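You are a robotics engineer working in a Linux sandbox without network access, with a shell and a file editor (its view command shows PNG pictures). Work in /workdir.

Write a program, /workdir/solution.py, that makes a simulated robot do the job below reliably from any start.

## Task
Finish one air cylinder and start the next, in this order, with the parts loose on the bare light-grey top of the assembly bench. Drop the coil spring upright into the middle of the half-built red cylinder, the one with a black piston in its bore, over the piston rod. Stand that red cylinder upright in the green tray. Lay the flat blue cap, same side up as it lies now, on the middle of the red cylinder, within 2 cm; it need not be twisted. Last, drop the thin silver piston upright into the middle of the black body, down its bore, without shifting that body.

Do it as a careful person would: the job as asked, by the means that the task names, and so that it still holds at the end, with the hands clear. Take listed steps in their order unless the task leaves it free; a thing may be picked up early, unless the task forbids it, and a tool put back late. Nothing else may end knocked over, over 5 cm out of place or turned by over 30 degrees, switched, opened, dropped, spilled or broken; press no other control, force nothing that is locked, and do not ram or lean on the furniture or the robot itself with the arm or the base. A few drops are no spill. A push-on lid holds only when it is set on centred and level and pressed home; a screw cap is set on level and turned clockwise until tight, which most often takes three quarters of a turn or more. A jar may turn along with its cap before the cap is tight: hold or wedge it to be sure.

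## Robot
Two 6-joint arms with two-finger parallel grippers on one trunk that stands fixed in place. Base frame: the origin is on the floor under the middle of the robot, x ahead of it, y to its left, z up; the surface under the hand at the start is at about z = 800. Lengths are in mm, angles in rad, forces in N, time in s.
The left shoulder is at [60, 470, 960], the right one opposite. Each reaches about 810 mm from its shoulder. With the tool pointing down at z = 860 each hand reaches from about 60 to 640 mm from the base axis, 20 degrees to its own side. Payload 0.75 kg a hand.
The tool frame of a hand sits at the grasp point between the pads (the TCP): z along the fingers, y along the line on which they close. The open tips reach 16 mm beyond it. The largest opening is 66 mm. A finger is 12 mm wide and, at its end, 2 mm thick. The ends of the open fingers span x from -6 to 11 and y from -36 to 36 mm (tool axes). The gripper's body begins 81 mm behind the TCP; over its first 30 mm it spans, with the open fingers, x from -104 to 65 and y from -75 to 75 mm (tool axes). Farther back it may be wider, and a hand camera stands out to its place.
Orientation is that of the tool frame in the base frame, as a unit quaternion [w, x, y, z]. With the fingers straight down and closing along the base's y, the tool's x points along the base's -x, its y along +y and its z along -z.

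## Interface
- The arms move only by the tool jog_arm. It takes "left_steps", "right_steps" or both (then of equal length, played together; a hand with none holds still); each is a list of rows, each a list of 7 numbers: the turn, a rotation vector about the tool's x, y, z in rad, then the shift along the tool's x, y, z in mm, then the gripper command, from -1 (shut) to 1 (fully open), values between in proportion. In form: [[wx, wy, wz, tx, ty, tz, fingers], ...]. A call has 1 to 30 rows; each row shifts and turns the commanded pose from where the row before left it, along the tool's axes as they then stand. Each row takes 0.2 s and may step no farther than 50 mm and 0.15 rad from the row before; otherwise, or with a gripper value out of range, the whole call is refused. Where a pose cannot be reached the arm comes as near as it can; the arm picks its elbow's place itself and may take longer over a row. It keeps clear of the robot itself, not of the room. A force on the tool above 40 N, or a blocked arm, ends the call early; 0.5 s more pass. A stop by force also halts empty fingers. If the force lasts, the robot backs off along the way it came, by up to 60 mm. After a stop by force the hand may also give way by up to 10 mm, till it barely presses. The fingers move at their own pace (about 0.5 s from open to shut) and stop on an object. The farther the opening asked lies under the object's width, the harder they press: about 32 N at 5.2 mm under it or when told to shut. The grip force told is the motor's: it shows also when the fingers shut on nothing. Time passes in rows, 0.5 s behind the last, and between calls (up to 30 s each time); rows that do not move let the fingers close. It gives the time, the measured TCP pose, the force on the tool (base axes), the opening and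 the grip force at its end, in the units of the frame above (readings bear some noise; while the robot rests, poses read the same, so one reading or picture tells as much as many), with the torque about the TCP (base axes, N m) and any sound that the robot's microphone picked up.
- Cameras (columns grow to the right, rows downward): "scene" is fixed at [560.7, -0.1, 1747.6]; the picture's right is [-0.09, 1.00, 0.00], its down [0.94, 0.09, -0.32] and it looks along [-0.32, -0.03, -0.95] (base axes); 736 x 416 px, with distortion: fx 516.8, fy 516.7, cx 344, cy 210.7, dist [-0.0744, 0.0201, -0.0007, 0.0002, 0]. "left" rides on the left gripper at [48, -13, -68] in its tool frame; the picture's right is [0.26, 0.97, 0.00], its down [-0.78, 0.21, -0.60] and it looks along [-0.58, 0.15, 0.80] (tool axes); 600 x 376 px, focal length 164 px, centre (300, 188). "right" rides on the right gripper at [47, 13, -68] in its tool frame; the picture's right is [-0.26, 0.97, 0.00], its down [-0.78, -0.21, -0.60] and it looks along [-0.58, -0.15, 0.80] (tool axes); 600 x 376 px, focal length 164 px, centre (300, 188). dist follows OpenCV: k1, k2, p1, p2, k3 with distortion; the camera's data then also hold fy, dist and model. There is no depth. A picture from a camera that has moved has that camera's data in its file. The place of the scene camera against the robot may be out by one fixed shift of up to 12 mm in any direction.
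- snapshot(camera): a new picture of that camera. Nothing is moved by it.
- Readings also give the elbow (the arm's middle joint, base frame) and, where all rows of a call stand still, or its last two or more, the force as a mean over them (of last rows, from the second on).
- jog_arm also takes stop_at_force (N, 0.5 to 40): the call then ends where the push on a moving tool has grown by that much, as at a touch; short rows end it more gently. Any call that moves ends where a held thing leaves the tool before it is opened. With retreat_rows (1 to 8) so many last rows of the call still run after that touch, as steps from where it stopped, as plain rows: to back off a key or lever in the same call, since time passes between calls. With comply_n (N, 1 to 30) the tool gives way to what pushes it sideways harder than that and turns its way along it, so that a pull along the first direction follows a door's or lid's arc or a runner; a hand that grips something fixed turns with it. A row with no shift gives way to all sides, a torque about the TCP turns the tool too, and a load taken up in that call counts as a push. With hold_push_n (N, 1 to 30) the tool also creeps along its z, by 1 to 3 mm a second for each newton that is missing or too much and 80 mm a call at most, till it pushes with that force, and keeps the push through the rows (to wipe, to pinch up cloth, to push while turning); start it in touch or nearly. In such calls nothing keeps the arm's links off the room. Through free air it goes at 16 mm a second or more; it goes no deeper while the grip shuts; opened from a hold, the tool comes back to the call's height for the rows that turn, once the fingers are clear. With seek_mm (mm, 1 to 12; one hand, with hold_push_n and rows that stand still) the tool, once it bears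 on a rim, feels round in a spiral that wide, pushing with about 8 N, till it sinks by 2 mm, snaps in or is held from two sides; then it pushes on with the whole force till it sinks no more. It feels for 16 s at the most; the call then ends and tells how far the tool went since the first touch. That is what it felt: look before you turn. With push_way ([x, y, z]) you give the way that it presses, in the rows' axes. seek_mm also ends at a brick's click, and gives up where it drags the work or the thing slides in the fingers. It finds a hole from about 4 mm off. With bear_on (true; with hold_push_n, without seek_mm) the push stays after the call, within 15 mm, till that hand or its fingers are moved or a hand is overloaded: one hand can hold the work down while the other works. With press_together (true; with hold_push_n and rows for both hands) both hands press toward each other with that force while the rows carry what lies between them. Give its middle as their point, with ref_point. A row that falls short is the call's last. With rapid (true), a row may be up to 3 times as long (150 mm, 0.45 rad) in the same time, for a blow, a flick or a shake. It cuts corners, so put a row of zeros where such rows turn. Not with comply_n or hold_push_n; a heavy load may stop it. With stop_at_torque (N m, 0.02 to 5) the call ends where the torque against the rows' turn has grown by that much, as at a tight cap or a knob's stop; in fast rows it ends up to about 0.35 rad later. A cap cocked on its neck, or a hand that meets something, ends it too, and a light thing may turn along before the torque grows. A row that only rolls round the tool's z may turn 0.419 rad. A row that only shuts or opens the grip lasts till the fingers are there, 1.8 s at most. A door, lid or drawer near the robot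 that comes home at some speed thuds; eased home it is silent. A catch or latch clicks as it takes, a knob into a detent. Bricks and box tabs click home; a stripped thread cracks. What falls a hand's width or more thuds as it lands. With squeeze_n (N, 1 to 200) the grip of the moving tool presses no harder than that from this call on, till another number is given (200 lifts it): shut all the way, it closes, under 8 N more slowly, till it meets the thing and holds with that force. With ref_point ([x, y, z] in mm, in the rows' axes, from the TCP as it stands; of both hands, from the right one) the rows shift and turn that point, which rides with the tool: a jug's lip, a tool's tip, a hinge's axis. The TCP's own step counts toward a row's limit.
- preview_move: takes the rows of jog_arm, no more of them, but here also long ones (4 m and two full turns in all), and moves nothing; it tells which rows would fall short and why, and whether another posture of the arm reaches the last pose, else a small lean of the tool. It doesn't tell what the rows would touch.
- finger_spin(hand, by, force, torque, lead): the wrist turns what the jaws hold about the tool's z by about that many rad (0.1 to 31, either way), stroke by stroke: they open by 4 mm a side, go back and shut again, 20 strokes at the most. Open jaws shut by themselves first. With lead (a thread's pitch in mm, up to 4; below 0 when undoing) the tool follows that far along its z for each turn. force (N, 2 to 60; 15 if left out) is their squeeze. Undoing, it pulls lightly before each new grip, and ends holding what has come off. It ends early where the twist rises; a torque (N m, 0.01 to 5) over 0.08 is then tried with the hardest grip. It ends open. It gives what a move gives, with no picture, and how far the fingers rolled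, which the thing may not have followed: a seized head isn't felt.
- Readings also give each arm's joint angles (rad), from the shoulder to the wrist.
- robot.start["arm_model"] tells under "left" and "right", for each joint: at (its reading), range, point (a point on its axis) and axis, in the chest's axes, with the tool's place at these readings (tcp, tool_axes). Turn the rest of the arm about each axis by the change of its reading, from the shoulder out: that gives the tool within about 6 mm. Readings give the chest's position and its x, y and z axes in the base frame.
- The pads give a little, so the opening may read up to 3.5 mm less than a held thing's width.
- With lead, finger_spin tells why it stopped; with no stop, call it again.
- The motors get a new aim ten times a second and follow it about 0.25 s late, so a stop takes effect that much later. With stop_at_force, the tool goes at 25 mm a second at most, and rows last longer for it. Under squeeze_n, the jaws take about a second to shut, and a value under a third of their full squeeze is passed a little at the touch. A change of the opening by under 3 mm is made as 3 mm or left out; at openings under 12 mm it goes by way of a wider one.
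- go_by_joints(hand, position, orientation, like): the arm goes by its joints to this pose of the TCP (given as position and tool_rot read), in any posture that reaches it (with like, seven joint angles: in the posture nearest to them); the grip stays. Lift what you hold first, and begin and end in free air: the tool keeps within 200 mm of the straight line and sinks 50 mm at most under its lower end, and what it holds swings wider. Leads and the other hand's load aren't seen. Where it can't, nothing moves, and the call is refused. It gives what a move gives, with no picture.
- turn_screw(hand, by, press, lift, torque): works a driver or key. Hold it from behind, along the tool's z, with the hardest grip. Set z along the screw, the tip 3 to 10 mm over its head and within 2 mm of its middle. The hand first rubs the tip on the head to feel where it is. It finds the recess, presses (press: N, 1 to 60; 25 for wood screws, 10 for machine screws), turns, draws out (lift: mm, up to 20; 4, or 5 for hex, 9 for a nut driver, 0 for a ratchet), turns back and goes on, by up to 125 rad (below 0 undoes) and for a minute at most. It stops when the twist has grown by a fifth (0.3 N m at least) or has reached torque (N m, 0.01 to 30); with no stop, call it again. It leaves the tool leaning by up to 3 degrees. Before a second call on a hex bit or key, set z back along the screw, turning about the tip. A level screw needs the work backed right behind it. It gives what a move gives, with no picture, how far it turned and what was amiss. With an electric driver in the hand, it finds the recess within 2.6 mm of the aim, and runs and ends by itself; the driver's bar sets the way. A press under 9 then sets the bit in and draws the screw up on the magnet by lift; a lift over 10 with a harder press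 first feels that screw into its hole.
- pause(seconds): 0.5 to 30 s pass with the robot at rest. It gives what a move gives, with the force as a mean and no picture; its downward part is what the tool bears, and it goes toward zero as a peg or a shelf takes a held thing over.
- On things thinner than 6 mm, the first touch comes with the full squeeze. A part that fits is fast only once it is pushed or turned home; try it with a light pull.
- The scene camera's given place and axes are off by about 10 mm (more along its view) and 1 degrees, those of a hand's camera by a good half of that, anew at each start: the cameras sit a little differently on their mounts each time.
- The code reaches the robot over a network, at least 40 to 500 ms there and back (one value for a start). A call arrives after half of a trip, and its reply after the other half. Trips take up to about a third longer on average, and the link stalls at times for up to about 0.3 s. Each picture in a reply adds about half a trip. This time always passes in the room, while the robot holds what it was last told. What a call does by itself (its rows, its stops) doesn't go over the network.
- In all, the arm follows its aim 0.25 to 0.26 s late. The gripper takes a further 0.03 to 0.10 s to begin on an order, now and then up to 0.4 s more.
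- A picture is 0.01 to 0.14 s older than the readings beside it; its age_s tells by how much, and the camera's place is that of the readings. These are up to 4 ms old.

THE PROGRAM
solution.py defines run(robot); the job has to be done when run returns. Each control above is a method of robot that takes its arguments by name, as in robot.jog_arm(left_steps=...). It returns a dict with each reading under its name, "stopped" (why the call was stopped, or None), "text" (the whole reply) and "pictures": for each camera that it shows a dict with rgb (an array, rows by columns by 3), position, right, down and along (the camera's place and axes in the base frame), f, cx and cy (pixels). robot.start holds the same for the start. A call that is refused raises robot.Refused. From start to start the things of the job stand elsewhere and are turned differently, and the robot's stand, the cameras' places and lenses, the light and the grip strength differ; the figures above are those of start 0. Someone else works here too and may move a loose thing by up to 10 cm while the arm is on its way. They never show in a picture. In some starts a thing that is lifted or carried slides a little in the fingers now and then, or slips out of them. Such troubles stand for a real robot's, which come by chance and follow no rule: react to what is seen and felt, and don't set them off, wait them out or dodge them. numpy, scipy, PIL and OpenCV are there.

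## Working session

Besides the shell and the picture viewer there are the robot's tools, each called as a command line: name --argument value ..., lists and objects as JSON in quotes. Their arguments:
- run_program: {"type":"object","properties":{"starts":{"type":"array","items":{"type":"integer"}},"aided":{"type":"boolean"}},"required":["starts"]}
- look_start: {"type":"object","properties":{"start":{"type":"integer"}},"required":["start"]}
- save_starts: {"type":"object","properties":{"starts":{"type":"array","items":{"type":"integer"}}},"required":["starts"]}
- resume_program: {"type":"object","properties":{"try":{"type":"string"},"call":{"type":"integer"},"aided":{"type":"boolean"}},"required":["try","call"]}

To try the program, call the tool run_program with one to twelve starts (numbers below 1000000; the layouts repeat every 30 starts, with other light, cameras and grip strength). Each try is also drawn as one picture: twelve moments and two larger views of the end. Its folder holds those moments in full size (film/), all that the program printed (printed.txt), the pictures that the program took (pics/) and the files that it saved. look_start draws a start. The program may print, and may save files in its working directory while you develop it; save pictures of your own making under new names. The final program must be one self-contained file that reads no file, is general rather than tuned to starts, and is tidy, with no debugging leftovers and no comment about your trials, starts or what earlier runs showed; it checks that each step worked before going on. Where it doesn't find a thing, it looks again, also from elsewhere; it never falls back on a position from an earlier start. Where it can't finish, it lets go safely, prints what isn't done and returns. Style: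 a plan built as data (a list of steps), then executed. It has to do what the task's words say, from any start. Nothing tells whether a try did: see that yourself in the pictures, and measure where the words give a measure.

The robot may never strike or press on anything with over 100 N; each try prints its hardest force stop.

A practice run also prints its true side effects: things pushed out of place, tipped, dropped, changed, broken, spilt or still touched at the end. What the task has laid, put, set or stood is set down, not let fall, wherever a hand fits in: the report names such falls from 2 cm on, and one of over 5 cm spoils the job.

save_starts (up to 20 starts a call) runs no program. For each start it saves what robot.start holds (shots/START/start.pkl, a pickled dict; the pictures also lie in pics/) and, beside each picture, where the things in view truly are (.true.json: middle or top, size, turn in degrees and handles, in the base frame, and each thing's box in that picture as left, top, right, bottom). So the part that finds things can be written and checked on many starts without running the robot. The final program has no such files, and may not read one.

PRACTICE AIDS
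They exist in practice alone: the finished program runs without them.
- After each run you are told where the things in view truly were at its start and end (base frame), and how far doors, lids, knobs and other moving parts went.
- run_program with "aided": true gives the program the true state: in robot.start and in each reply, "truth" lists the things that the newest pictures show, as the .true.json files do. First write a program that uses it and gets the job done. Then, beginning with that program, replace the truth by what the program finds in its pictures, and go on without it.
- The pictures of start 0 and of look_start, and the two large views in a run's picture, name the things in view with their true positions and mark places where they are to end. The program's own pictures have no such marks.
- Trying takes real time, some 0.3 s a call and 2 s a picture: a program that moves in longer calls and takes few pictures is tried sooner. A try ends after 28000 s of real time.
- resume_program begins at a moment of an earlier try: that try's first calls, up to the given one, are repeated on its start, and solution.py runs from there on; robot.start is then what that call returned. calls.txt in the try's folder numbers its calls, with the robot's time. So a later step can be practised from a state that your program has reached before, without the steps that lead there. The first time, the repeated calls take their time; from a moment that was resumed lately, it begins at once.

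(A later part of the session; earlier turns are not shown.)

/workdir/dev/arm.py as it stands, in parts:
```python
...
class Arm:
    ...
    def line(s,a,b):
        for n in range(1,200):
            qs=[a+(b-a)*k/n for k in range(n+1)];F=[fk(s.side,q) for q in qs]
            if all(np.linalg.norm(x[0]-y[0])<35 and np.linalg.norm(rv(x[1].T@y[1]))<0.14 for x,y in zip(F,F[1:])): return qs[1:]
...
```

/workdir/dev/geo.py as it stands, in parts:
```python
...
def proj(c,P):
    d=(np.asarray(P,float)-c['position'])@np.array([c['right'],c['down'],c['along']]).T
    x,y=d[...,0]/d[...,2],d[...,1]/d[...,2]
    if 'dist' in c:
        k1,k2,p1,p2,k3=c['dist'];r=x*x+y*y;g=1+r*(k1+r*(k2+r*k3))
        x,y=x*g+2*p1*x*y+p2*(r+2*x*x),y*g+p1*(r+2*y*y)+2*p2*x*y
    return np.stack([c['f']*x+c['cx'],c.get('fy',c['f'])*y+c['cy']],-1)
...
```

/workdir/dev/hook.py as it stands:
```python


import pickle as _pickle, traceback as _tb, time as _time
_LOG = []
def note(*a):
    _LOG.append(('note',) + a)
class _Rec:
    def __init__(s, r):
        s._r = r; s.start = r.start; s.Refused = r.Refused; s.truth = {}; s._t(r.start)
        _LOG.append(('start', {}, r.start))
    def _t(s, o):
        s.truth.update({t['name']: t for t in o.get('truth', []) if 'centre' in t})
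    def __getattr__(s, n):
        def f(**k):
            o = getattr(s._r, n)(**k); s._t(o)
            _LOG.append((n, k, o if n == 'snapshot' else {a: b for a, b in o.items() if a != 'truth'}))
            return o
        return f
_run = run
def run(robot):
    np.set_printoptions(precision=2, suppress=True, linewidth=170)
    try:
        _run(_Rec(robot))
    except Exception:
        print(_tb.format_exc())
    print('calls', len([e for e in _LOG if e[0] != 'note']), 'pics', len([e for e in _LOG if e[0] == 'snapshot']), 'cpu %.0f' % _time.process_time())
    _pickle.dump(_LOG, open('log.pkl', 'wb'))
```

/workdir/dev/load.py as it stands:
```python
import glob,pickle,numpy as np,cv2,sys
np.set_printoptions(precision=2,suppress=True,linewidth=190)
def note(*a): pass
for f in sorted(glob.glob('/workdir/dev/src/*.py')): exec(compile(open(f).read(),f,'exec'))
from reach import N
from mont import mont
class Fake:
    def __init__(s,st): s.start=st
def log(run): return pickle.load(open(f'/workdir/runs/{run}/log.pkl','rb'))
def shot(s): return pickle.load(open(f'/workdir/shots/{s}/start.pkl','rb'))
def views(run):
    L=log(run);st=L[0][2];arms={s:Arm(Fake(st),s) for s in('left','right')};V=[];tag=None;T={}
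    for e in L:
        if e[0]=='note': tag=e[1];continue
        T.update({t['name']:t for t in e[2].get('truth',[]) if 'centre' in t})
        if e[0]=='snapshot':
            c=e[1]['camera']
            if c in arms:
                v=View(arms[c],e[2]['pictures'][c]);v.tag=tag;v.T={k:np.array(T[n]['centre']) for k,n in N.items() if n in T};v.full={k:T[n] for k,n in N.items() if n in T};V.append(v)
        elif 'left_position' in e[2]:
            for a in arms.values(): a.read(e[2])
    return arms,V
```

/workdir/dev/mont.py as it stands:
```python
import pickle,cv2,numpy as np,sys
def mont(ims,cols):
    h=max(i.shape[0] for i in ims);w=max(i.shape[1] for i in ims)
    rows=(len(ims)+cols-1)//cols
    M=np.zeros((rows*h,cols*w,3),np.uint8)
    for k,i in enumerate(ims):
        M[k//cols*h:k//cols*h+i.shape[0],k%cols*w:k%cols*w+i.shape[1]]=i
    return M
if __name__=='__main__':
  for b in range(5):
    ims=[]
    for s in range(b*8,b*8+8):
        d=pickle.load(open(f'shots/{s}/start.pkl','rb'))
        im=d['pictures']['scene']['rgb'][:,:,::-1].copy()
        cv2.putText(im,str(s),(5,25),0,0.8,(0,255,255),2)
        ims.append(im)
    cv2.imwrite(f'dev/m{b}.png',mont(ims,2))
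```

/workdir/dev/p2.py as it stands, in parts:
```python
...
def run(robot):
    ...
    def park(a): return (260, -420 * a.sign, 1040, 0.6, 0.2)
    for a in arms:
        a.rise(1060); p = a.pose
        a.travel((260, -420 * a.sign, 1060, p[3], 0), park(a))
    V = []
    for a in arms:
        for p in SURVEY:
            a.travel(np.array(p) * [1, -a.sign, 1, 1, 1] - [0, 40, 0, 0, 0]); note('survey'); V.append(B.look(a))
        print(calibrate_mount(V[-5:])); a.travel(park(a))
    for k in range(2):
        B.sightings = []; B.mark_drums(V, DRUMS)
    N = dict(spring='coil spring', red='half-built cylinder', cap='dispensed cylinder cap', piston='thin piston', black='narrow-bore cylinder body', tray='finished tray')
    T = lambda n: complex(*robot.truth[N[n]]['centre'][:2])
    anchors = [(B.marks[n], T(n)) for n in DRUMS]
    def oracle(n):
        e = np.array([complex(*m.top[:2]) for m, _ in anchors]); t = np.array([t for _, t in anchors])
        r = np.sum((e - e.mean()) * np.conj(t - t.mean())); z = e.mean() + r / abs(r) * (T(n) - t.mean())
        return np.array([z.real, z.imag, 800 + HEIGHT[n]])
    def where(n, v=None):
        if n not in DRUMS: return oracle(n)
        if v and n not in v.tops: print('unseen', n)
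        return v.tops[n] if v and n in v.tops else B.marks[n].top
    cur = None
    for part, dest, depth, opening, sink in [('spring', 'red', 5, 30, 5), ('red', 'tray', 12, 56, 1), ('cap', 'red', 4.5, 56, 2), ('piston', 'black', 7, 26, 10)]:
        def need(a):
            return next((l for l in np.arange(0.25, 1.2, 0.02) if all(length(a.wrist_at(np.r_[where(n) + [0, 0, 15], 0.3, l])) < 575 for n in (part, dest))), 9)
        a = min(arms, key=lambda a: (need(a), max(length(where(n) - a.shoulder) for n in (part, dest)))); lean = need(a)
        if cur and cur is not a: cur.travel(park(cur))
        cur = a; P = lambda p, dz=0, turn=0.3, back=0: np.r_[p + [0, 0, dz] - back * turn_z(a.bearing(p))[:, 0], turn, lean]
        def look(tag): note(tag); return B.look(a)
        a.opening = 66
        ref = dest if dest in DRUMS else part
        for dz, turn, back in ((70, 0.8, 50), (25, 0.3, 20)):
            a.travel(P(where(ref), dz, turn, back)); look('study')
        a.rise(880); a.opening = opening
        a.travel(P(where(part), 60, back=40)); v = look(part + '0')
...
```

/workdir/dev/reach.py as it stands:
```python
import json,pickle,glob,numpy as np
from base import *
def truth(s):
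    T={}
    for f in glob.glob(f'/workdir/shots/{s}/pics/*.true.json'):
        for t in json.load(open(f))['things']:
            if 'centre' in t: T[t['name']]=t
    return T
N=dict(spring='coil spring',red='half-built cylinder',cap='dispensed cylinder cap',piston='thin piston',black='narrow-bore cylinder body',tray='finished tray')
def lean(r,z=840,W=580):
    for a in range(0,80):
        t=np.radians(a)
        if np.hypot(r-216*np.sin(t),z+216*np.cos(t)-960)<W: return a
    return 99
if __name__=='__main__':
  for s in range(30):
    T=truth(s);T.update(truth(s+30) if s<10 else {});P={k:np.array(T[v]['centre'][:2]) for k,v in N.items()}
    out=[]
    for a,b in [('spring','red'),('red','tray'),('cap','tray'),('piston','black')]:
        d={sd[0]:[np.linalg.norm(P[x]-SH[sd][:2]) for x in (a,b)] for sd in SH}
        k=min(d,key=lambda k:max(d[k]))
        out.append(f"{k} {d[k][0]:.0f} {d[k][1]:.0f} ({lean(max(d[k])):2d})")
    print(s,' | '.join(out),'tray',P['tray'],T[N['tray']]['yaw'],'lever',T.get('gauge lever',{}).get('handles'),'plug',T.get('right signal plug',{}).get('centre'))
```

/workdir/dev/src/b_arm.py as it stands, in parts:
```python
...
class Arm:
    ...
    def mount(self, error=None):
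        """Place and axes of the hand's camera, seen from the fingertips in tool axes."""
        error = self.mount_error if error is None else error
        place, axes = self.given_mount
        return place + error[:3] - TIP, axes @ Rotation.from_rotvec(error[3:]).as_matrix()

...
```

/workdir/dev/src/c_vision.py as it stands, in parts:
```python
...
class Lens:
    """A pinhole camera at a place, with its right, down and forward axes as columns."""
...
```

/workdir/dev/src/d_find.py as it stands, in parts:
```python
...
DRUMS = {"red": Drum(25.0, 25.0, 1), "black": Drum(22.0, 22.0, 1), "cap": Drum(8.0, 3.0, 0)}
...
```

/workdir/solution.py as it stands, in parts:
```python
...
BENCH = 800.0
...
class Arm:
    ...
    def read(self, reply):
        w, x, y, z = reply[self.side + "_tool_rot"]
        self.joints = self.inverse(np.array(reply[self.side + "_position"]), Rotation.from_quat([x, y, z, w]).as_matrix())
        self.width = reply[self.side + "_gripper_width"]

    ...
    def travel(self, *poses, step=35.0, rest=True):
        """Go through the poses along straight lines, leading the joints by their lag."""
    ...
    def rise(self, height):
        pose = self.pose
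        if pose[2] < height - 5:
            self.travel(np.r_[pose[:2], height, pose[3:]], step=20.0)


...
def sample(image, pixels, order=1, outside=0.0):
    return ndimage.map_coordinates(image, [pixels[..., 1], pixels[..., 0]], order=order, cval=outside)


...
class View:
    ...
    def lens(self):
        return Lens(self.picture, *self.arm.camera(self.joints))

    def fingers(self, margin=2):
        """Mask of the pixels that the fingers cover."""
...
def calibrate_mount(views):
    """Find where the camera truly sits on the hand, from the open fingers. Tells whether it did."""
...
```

View /workdir/runs/009_start8/film.png

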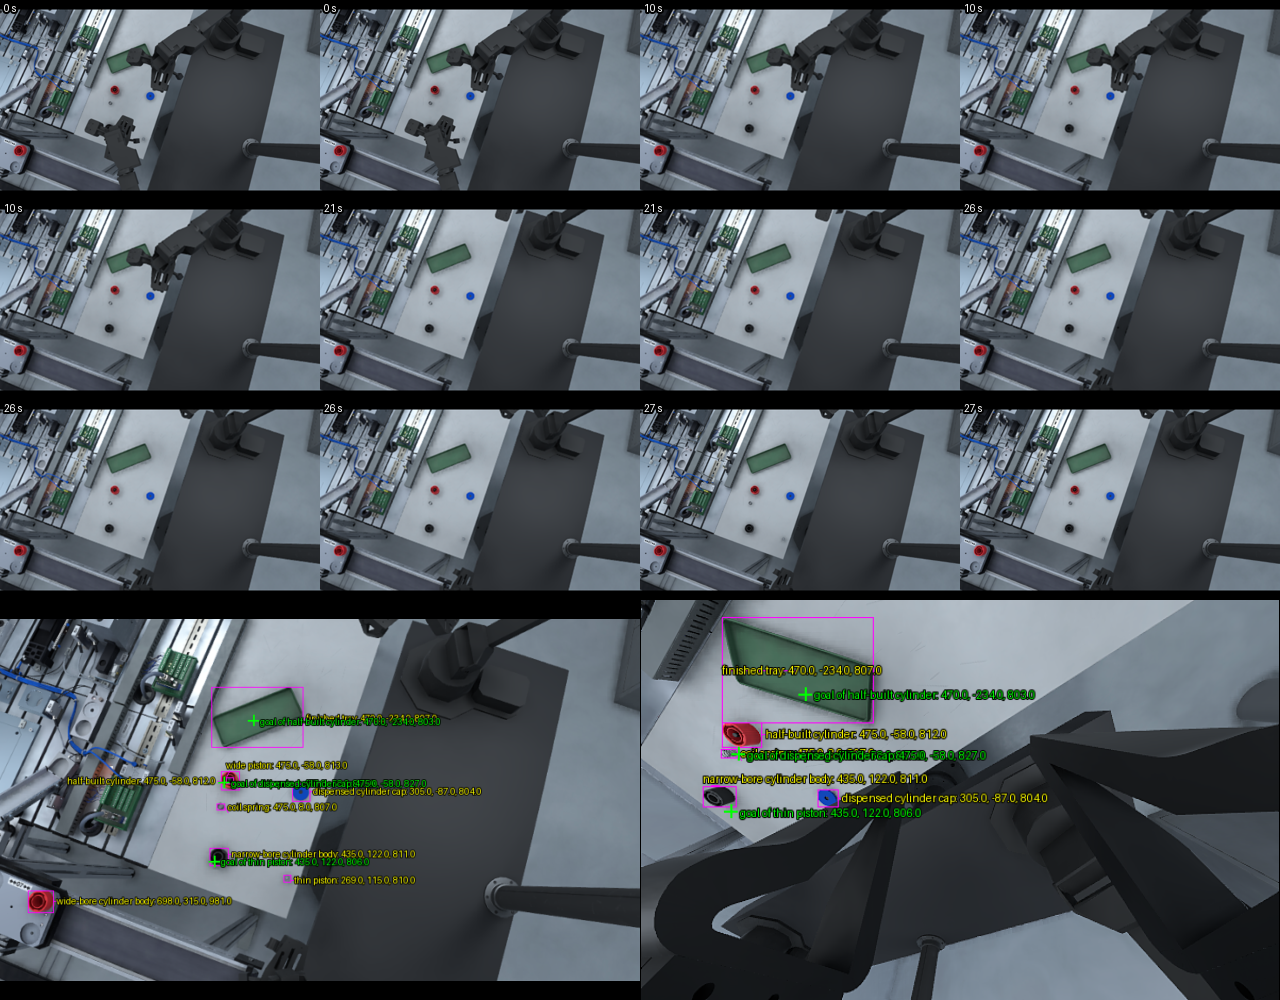

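```bash
cd /workdir/dev; cat > t3.py <<'E'
from load import *
from reach import truth
from geo import proj
ims=[]
for s in range(30):
    T=truth(s);T.update(truth(s+30) if s<10 else {})
    c=shot(s)['pictures']['scene']
    X,Y=np.meshgrid(np.arange(850,100,-4.),np.arange(800,-750,-4.),indexing='ij')
    uv=proj(c,np.stack([X,Y,0*X+805],-1)).astype(np.float32)
    im=cv2.remap(cv2.GaussianBlur(c['rgb'][:,:,::-1],(0,0),0.7),uv[...,0],uv[...,1],cv2.INTER_LINEAR)
    for x in range(200,900,200): cv2.putText(im,str(x),(0,(850-x)//4+3),0,0.3,(0,255,255))
    for y in range(-600,700,200): cv2.putText(im,str(y),((800-y)//4,185),0,0.3,(0,255,255));cv2.line(im,((800-y)//4,170),((800-y)//4,400),(0,255,255))
    for k in('spring','piston'):
        p=T[N[k]]['centre'];cv2.circle(im,(int((800-p[1])/4),int((850-p[0])/4)),5,(255,0,255) if k=='spring' else (0,140,255))
    cv2.putText(im,str(s),(5,25),0,0.7,(0,255,255),2);ims.append(im)
cv2.imwrite('a.png',mont(ims,5))
E
python t3.py
```

```text
(no output)
```

View /workdir/dev/a.png

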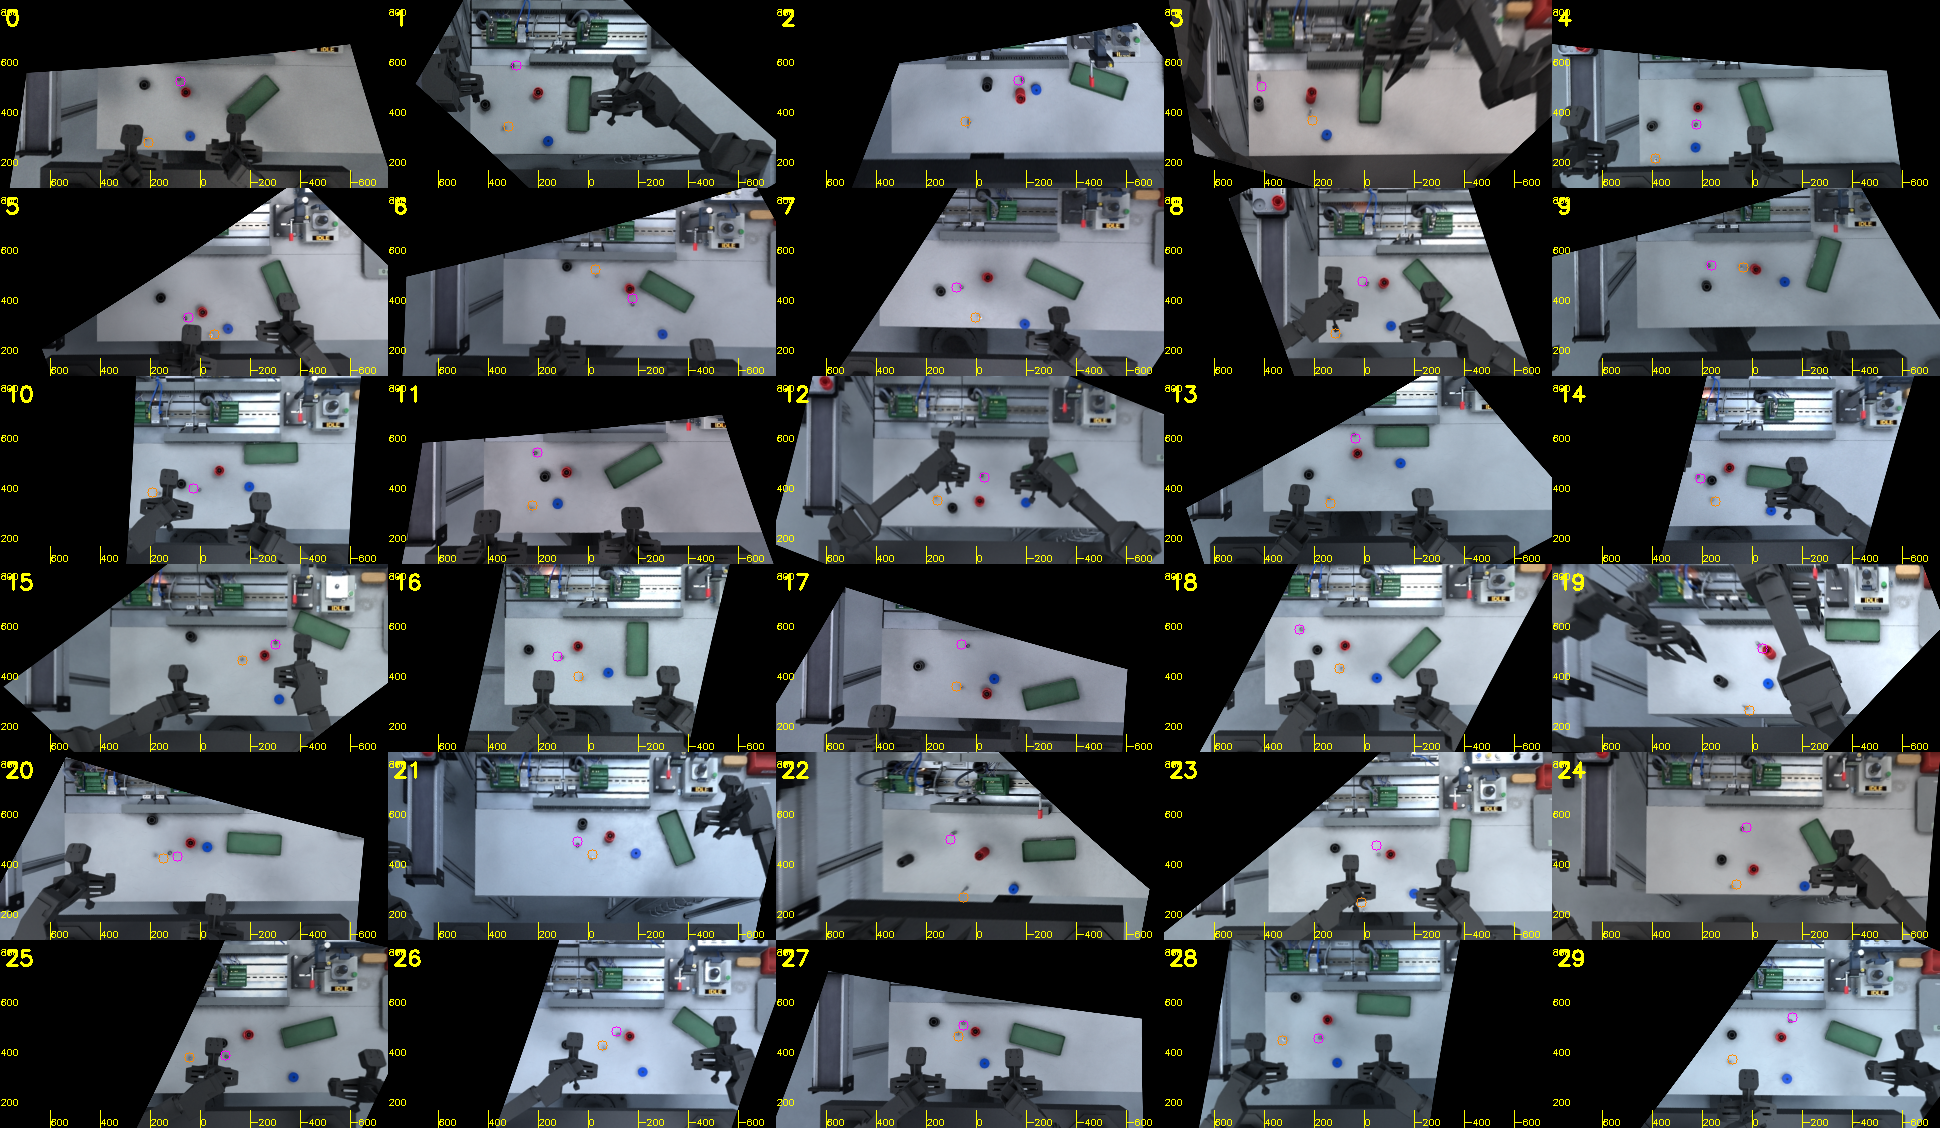

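```bash
cd /workdir/dev; cat >> src/d_find.py <<'E'
def top_view(view, image, xs, ys, height):
    """The image as seen from above on a level plane; NaN where the picture does not show it."""
    pixels = view.lens().pixels(np.stack(np.meshgrid(xs, ys, [height], indexing="ij"), -1)[:, :, 0])
    return np.where(sample(view.fingers(4), pixels, 0, 1) == 0, sample(image.astype(np.float32), pixels), np.nan)


def find_bench_edge(view, axis, way):
    """Where the plain top ends, going along an axis from the middle of the robot's workplace."""
    middle = np.array([420.0, 0.0])
    lines = [middle[k] + (way * np.arange(0, 620, 2.0) if k == axis else np.arange(-100, 101, 4.0)) for k in (0, 1)]
    strip = np.ma.masked_invalid(np.moveaxis(top_view(view, view.rgb[..., 0], *lines, BENCH), axis, 0))
    profile = np.where(strip.count(1) >= 25, np.log(np.ma.median(strip, 1).filled(1) + 0.02), np.nan)
    steps = np.flatnonzero(np.abs(profile[4:] - profile[:-4]) > 0.07)
    if len(steps) and np.isfinite(profile[:steps[0]]).sum() > 20 and np.isfinite(profile[steps[0] - 20:steps[0]]).all():
        return lines[axis][steps[0] + 4]
    return None


E
python - <<'E'
s=open('p2.py').read()
a=s.index("    V = []");b=s.index("    for k in range(2):")
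s=s[:a]+'''    V = []
    def over(a, p): a.travel(np.r_[p[:2], 1040, p[3:]], p)
    def home(a): a.rise(1040); a.travel(park(a))
    def edges():
        return [[e for e in (find_bench_edge(v, *k) for v in V) if e is not None] for k in ((0, -1), (0, 1), (1, 1))]
    a = arms[0]
    for p in [(300, 130, 1040, 0.9, 0.3), (420, 130, 1040, 0.6, 0.45)]:
        a.travel(p); note('survey'); V.append(B.look(a))
    print(edges()); near, far, left = [np.median(e) if e else d for e, d in zip(edges(), (250, 550, 200))]
    ys = np.linspace(left - 120, -340, 4)
    for a, (y0, y1) in zip(arms, (ys[:2], ys[:1:-1])):
        for k, p in enumerate([(near + 50, y0, 930, 0.7, 0.3), (far - 160, y0, 930, 0.6, 0.45), (far - 150, y1, 920, 0.5, 0.5), (near + 50, y1, 920, 1.2, 0.3)]):
            over(a, p) if k == 0 else a.travel(p)
            note('survey'); V.append(B.look(a))
        print(calibrate_mount([v for v in V if v.arm is a])); home(a)
'''+s[b:]
s=s.replace("    N = dict(","    print(np.round([np.median(e) for e in edges()]))\n    N = dict(")
s=s.replace("if cur and cur is not a: cur.travel(park(cur))","if cur and cur is not a: home(cur)\n        if cur is not a: a.travel(np.r_[where(dest if dest in DRUMS else part)[:2], 1040, 0.8, lean])")
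open('p2.py','w').write(s)
E
cat src/*.py p2.py hook.py > ../solution.py
```

```text
(no output)
```

run_program --starts '[8]' --aided true

```text
start 8: the program ran to its end; ended at 333 s after 293 calls; force stops 0; side effects: none; picture: runs/010_start8/film.png
truly, at the start (base frame, mm): coil spring middle [475.0, 8.0, 807.0], turned 133.0 degrees; half-built cylinder middle [475.0, -58.0, 812.0], turned -90.0 degrees; finished tray top [470.0, -234.0, 803.0], turned 42.0 degrees; dispensed cylinder cap middle [305.0, -87.0, 804.0], turned 57.0 degrees; thin piston middle [269.0, 115.0, 810.0], turned 154.0 degrees; narrow-bore cylinder body middle [435.0, 122.0, 811.0], turned 63.0 degrees; wide piston middle [475.0, -58.0, 813.0], turned -105.0 degrees; finished tray middle [470.0, -234.0, 807.0], turned 42.0 degrees; left signal plug middle [707.0, 117.0, 851.0], turned -90.0 degrees; wide-bore cylinder body middle [698.0, 315.0, 981.0], turned -78.0 degrees; left signal cable middle [740.0, 151.0, 858.0]
truly, at the end (base frame, mm): half-built cylinder middle [471.0, -234.0, 816.0], turned -104.0 degrees; finished tray top [470.0, -234.0, 803.0], turned 42.0 degrees; dispensed cylinder cap middle [471.0, -234.0, 830.0], turned 28.0 degrees; thin piston middle [435.0, 122.0, 813.0], turned 157.0 degrees; narrow-bore cylinder body middle [436.0, 122.0, 811.0], turned 62.0 degrees; left signal plug middle [707.0, 117.0, 851.0], turned -90.0 degrees; left signal cable middle [740.0, 151.0, 858.0]; wide-bore cylinder body middle [698.0, 315.0, 981.0], turned -78.0 degrees; finished tray middle [470.0, -234.0, 807.0], turned 42.0 degrees; workpiece pallet middle [755.0, 348.0, 954.0], turned -90.0 degrees
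truly, parts that move: spring shuttle slides from 0 (shut) to 76 (open) mm: 0 at the start, 0 to 0 on the way, 0 at the end
[[np.float64(236.0), np.float64(232.0)], [np.float64(592.0)], [np.float64(188.0), np.float64(184.0)]]
True
True
[234. 582. 206.]
spring right 0.31 gap [-0.87  0.7   2.14] w 13.8 held [-2.18 -0.04  6.18]
 gate [ 1.22 -0.44 -0.32] end [-2.16 -3.48 -3.3 ] w 13.8 [477.0, -55.0, 831.0] 0
 -> [474.0, -59.0, 815.0] 0 [475.0, -58.0, 812.0]
red right 0.25 gap [0.54 1.98 2.05] w 39.3 held [-1.18 -0.12 10.88]
 gate [0.57 0.29 0.88] end [-1.46 -0.49 -1.88] w 39.0 [472.0, -235.0, 816.0] 0
 -> [472.0, -235.0, 816.0] 0 [470.0, -234.0, 807.0]
cap right 0.25 gap [ 0.7  -0.08 -0.07] w 38.5 held [-0.55 -0.01  3.16]
unseen red
unseen red
unseen red
unseen red
unseen red
 gate [ 1.04  0.35 -0.32] end [-0.29 -0.74  0.11] w 38.5 [471.0, -234.0, 830.0] 0
 -> [471.0, -234.0, 830.0] 0 [471.0, -234.0, 816.0]
piston left 0.25 gap [ 0.93 -1.68  0.91] w 6.5 held [-2.02  0.09 12.95]
 gate [-0.43  0.09  0.72] end [-0.8   0.4  -8.99] w 6.5 [437.0, 122.0, 832.0] 1
 -> [435.0, 122.0, 813.0] 0 [436.0, 122.0, 811.0]
calls 294 pics 62 cpu 6
```

```bash
cd /workdir/dev; cat > sn.py <<'E'
from load import *
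import re
# sn.py regex cols scale half runs...
pat,cols,sc,h=sys.argv[1],int(sys.argv[2]),float(sys.argv[3]),int(sys.argv[4]);ims=[]
for run in sys.argv[5:]:
    arms,V=views(run)
    for e in log(run):
        if e[:2]==('note','mount'): arms[e[2]].mount_error=e[3]
    for i,v in enumerate(V):
        if re.search(pat,f'{i} {v.tag}'):
            c=Lens(v.picture,*v.arm.mount()).pixels(np.zeros(3)).round()
            im=cv2.resize(cv2.getRectSubPix(v.picture['rgb'][:,:,::-1].copy(),(2*h+1,2*h+1),(c[0],c[1]-h//4)),None,fx=sc,fy=sc,interpolation=cv2.INTER_CUBIC) if h else cv2.resize(v.picture['rgb'][:,:,::-1],None,fx=sc,fy=sc,interpolation=cv2.INTER_AREA)
            cv2.putText(im,f'{run.split("start")[1]}:{i} {v.arm.side[0]} {v.tag}',(3,14),0,0.45,(0,255,255),1);ims.append(im)
cv2.imwrite('a.png',mont(ims,cols))
E
sed -i "s/if e\[0\]=='note': tag=e\[1\];continue/if e[0]=='note':\n            if len(e)==2: tag=e[1]\n            continue/" load.py
python sn.py '(spring|red|cap|piston)[1-9A]' 8 1.7 65 010_start8
cat > gaps.py <<'E'
from load import *
out='';
for e in log(sys.argv[1]):
    if e[0]=='note' and e[1]=='gap': out+='(%.1f %.1f %.1f)'%tuple(e[2])
    elif e[0]=='note' and len(e)==2 and out: print(out,'>',e[1]);out=''
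E
python gaps.py 010_start8
```

```text
(2.6 -0.9 -6.7)(0.2 -0.3 -4.0)(-0.6 0.2 -3.5)(-1.1 0.5 -3.1)(0.2 0.7 0.5) > spring3
(0.3 0.7 -9.5)(0.8 0.6 -8.2)(0.6 0.8 -7.5)(0.4 -0.7 -4.1)(0.4 -0.9 -3.4)(-0.4 -1.0 -1.6)(-1.8 -0.3 -2.1)(-0.0 1.1 2.1) > spring4
(0.6 -0.5 -7.8)(1.0 0.2 -4.1)(1.3 0.1 -3.3)(0.1 0.0 -0.6)(-0.1 0.1 -0.7)(-0.2 0.2 -0.6)(-0.2 0.2 -0.4) > spring7
(-0.1 0.0 -9.4)(-0.2 -0.1 -9.2)(-0.4 0.2 -9.0)(-1.0 0.2 -8.9)(0.5 0.4 -6.7)(0.7 0.4 -6.3)(0.8 -0.5 -2.7)(0.8 -1.0 -1.3)(0.5 -1.2 -0.3) > spring8
(0.5 -1.2 -8.3)(0.4 -1.1 -5.7)(-0.5 -1.2 -5.4)(-1.0 -1.2 -4.8)(-1.6 -1.2 -4.6)(-2.4 -1.1 -3.8)(-2.7 -0.9 -3.7)(-3.5 -1.1 -3.5)(-4.0 -0.9 -3.3) > spring9
(4.3 -0.4 -8.1)(0.1 -0.5 -5.2)(-0.1 0.2 -3.4)(-0.2 0.2 -2.5)(-0.8 0.1 -2.0)(-1.6 0.1 -1.7)(-0.7 0.3 0.9) > red3
(-0.5 0.4 -16.1)(0.2 0.5 -14.6)(0.4 0.7 -13.3)(0.9 0.2 -11.0)(1.2 -1.1 -9.1)(1.5 -1.2 -6.2)(-0.8 -1.1 -5.3)(-1.3 0.9 -5.0)(-1.6 0.9 -4.5)(-0.5 0.8 -1.4)(1.8 1.0 2.1) > red4
(1.5 -0.1 -9.6)(2.5 0.0 -5.7)(2.0 -0.1 -2.5)(-1.2 -0.1 -2.3)(-1.4 -0.1 -2.3)(-2.2 -0.0 -2.6)(0.1 0.0 0.3) > red7
(0.1 0.0 -8.7)(1.3 0.3 -7.5)(1.2 0.4 -7.4)(1.1 0.6 -6.6)(1.5 0.5 -4.4)(-0.5 0.4 -3.7)(-0.7 -0.2 -2.7)(-1.4 -1.0 -3.0)(-2.3 -0.8 -2.8)(-1.1 -1.0 -0.5)(0.6 -0.0 0.9) > red8
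(0.6 -0.0 -3.1)(0.4 0.1 -2.7)(0.0 0.1 -2.1)(-0.2 0.2 -2.0)(-0.7 0.1 -2.1)(-1.5 0.3 -1.9) > red9
(2.5 -0.5 -9.2)(2.9 -0.1 -5.7)(-0.1 -0.3 -4.2)(-0.6 0.9 -3.8)(-1.5 0.7 -3.6)(-1.8 0.5 -3.5)(-0.1 -0.4 -1.0)(-0.1 -0.5 -0.5)(0.4 -0.7 0.4) > cap3
(0.3 -0.3 -8.9)(0.2 -0.4 -7.5)(0.2 1.2 -5.2)(0.7 1.4 -3.1)(0.1 0.6 -2.2)(0.3 -0.6 -0.1) > cap4
(1.5 0.4 -10.4)(2.4 0.5 -5.7)(2.6 -0.2 -2.4)(-1.3 -0.5 -2.5)(-2.0 -0.6 -2.3)(-1.3 0.4 -0.7)(-0.4 0.4 0.7) > cap7
(-0.4 0.4 -8.3)(-0.1 0.5 -7.9)(0.4 0.0 -7.1)(0.4 -0.3 -6.9)(-0.3 -0.4 -6.8)(-0.7 -0.5 -6.0)(-0.2 0.5 -4.9)(0.1 0.6 -4.6)(-0.0 0.5 -4.3)(-0.2 -0.1 -2.4)(-0.1 -0.2 -2.1)(1.1 -0.2 -0.3) > cap8
(1.1 -0.2 -5.3)(1.3 -0.2 -4.8)(1.2 -0.2 -3.0)(0.4 -0.4 -2.8)(0.0 -0.4 -2.7)(-0.4 -0.4 -0.6)(-0.6 -0.4 -0.5)(-0.6 -0.5 0.1) > cap9
(2.1 -1.2 -10.0)(1.8 -0.9 -6.2)(0.9 0.3 -4.7)(1.0 0.3 -3.1)(0.0 0.8 -1.0)(-0.7 0.6 -0.1) > piston3
(-0.7 0.6 -12.1)(-2.5 -0.6 -12.1)(-3.7 -0.5 -12.3)(0.0 0.1 -9.0)(0.1 0.4 -8.6)(-0.3 0.5 -8.6)(-0.9 0.7 -7.3)(-0.2 -0.5 -6.3)(0.8 -0.5 -5.0)(1.6 -0.7 -2.2)(1.9 -0.0 0.9) > piston4
(-0.0 -0.3 -8.8)(0.7 -0.5 -7.1)(1.3 -0.3 -4.5)(2.2 0.5 -0.7)(0.3 0.4 0.4) > piston7
(0.3 0.6 -8.6)(-0.2 0.6 -8.7)(-0.4 0.0 -8.0)(-1.5 -0.1 -8.1)(-2.0 -0.2 -7.6)(-0.2 -0.2 -5.1)(0.1 -0.2 -4.8)(-0.1 -0.3 -4.6)(-0.1 0.5 -4.1)(-0.2 0.8 -3.3)(0.0 0.1 -2.8)(0.1 0.0 -2.5)(-0.0 -0.0 -2.0)(0.1 -0.3 -1.0)(-0.4 -0.2 -0.7)(-0.4 -0.2 0.7) > piston8
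(-0.4 -0.2 -12.3)(-0.1 -0.3 -11.8)(0.3 -0.1 -9.5)(0.1 -0.2 -9.3)(-0.3 -0.3 -9.2)(-0.9 -0.3 -9.0) > piston9
```

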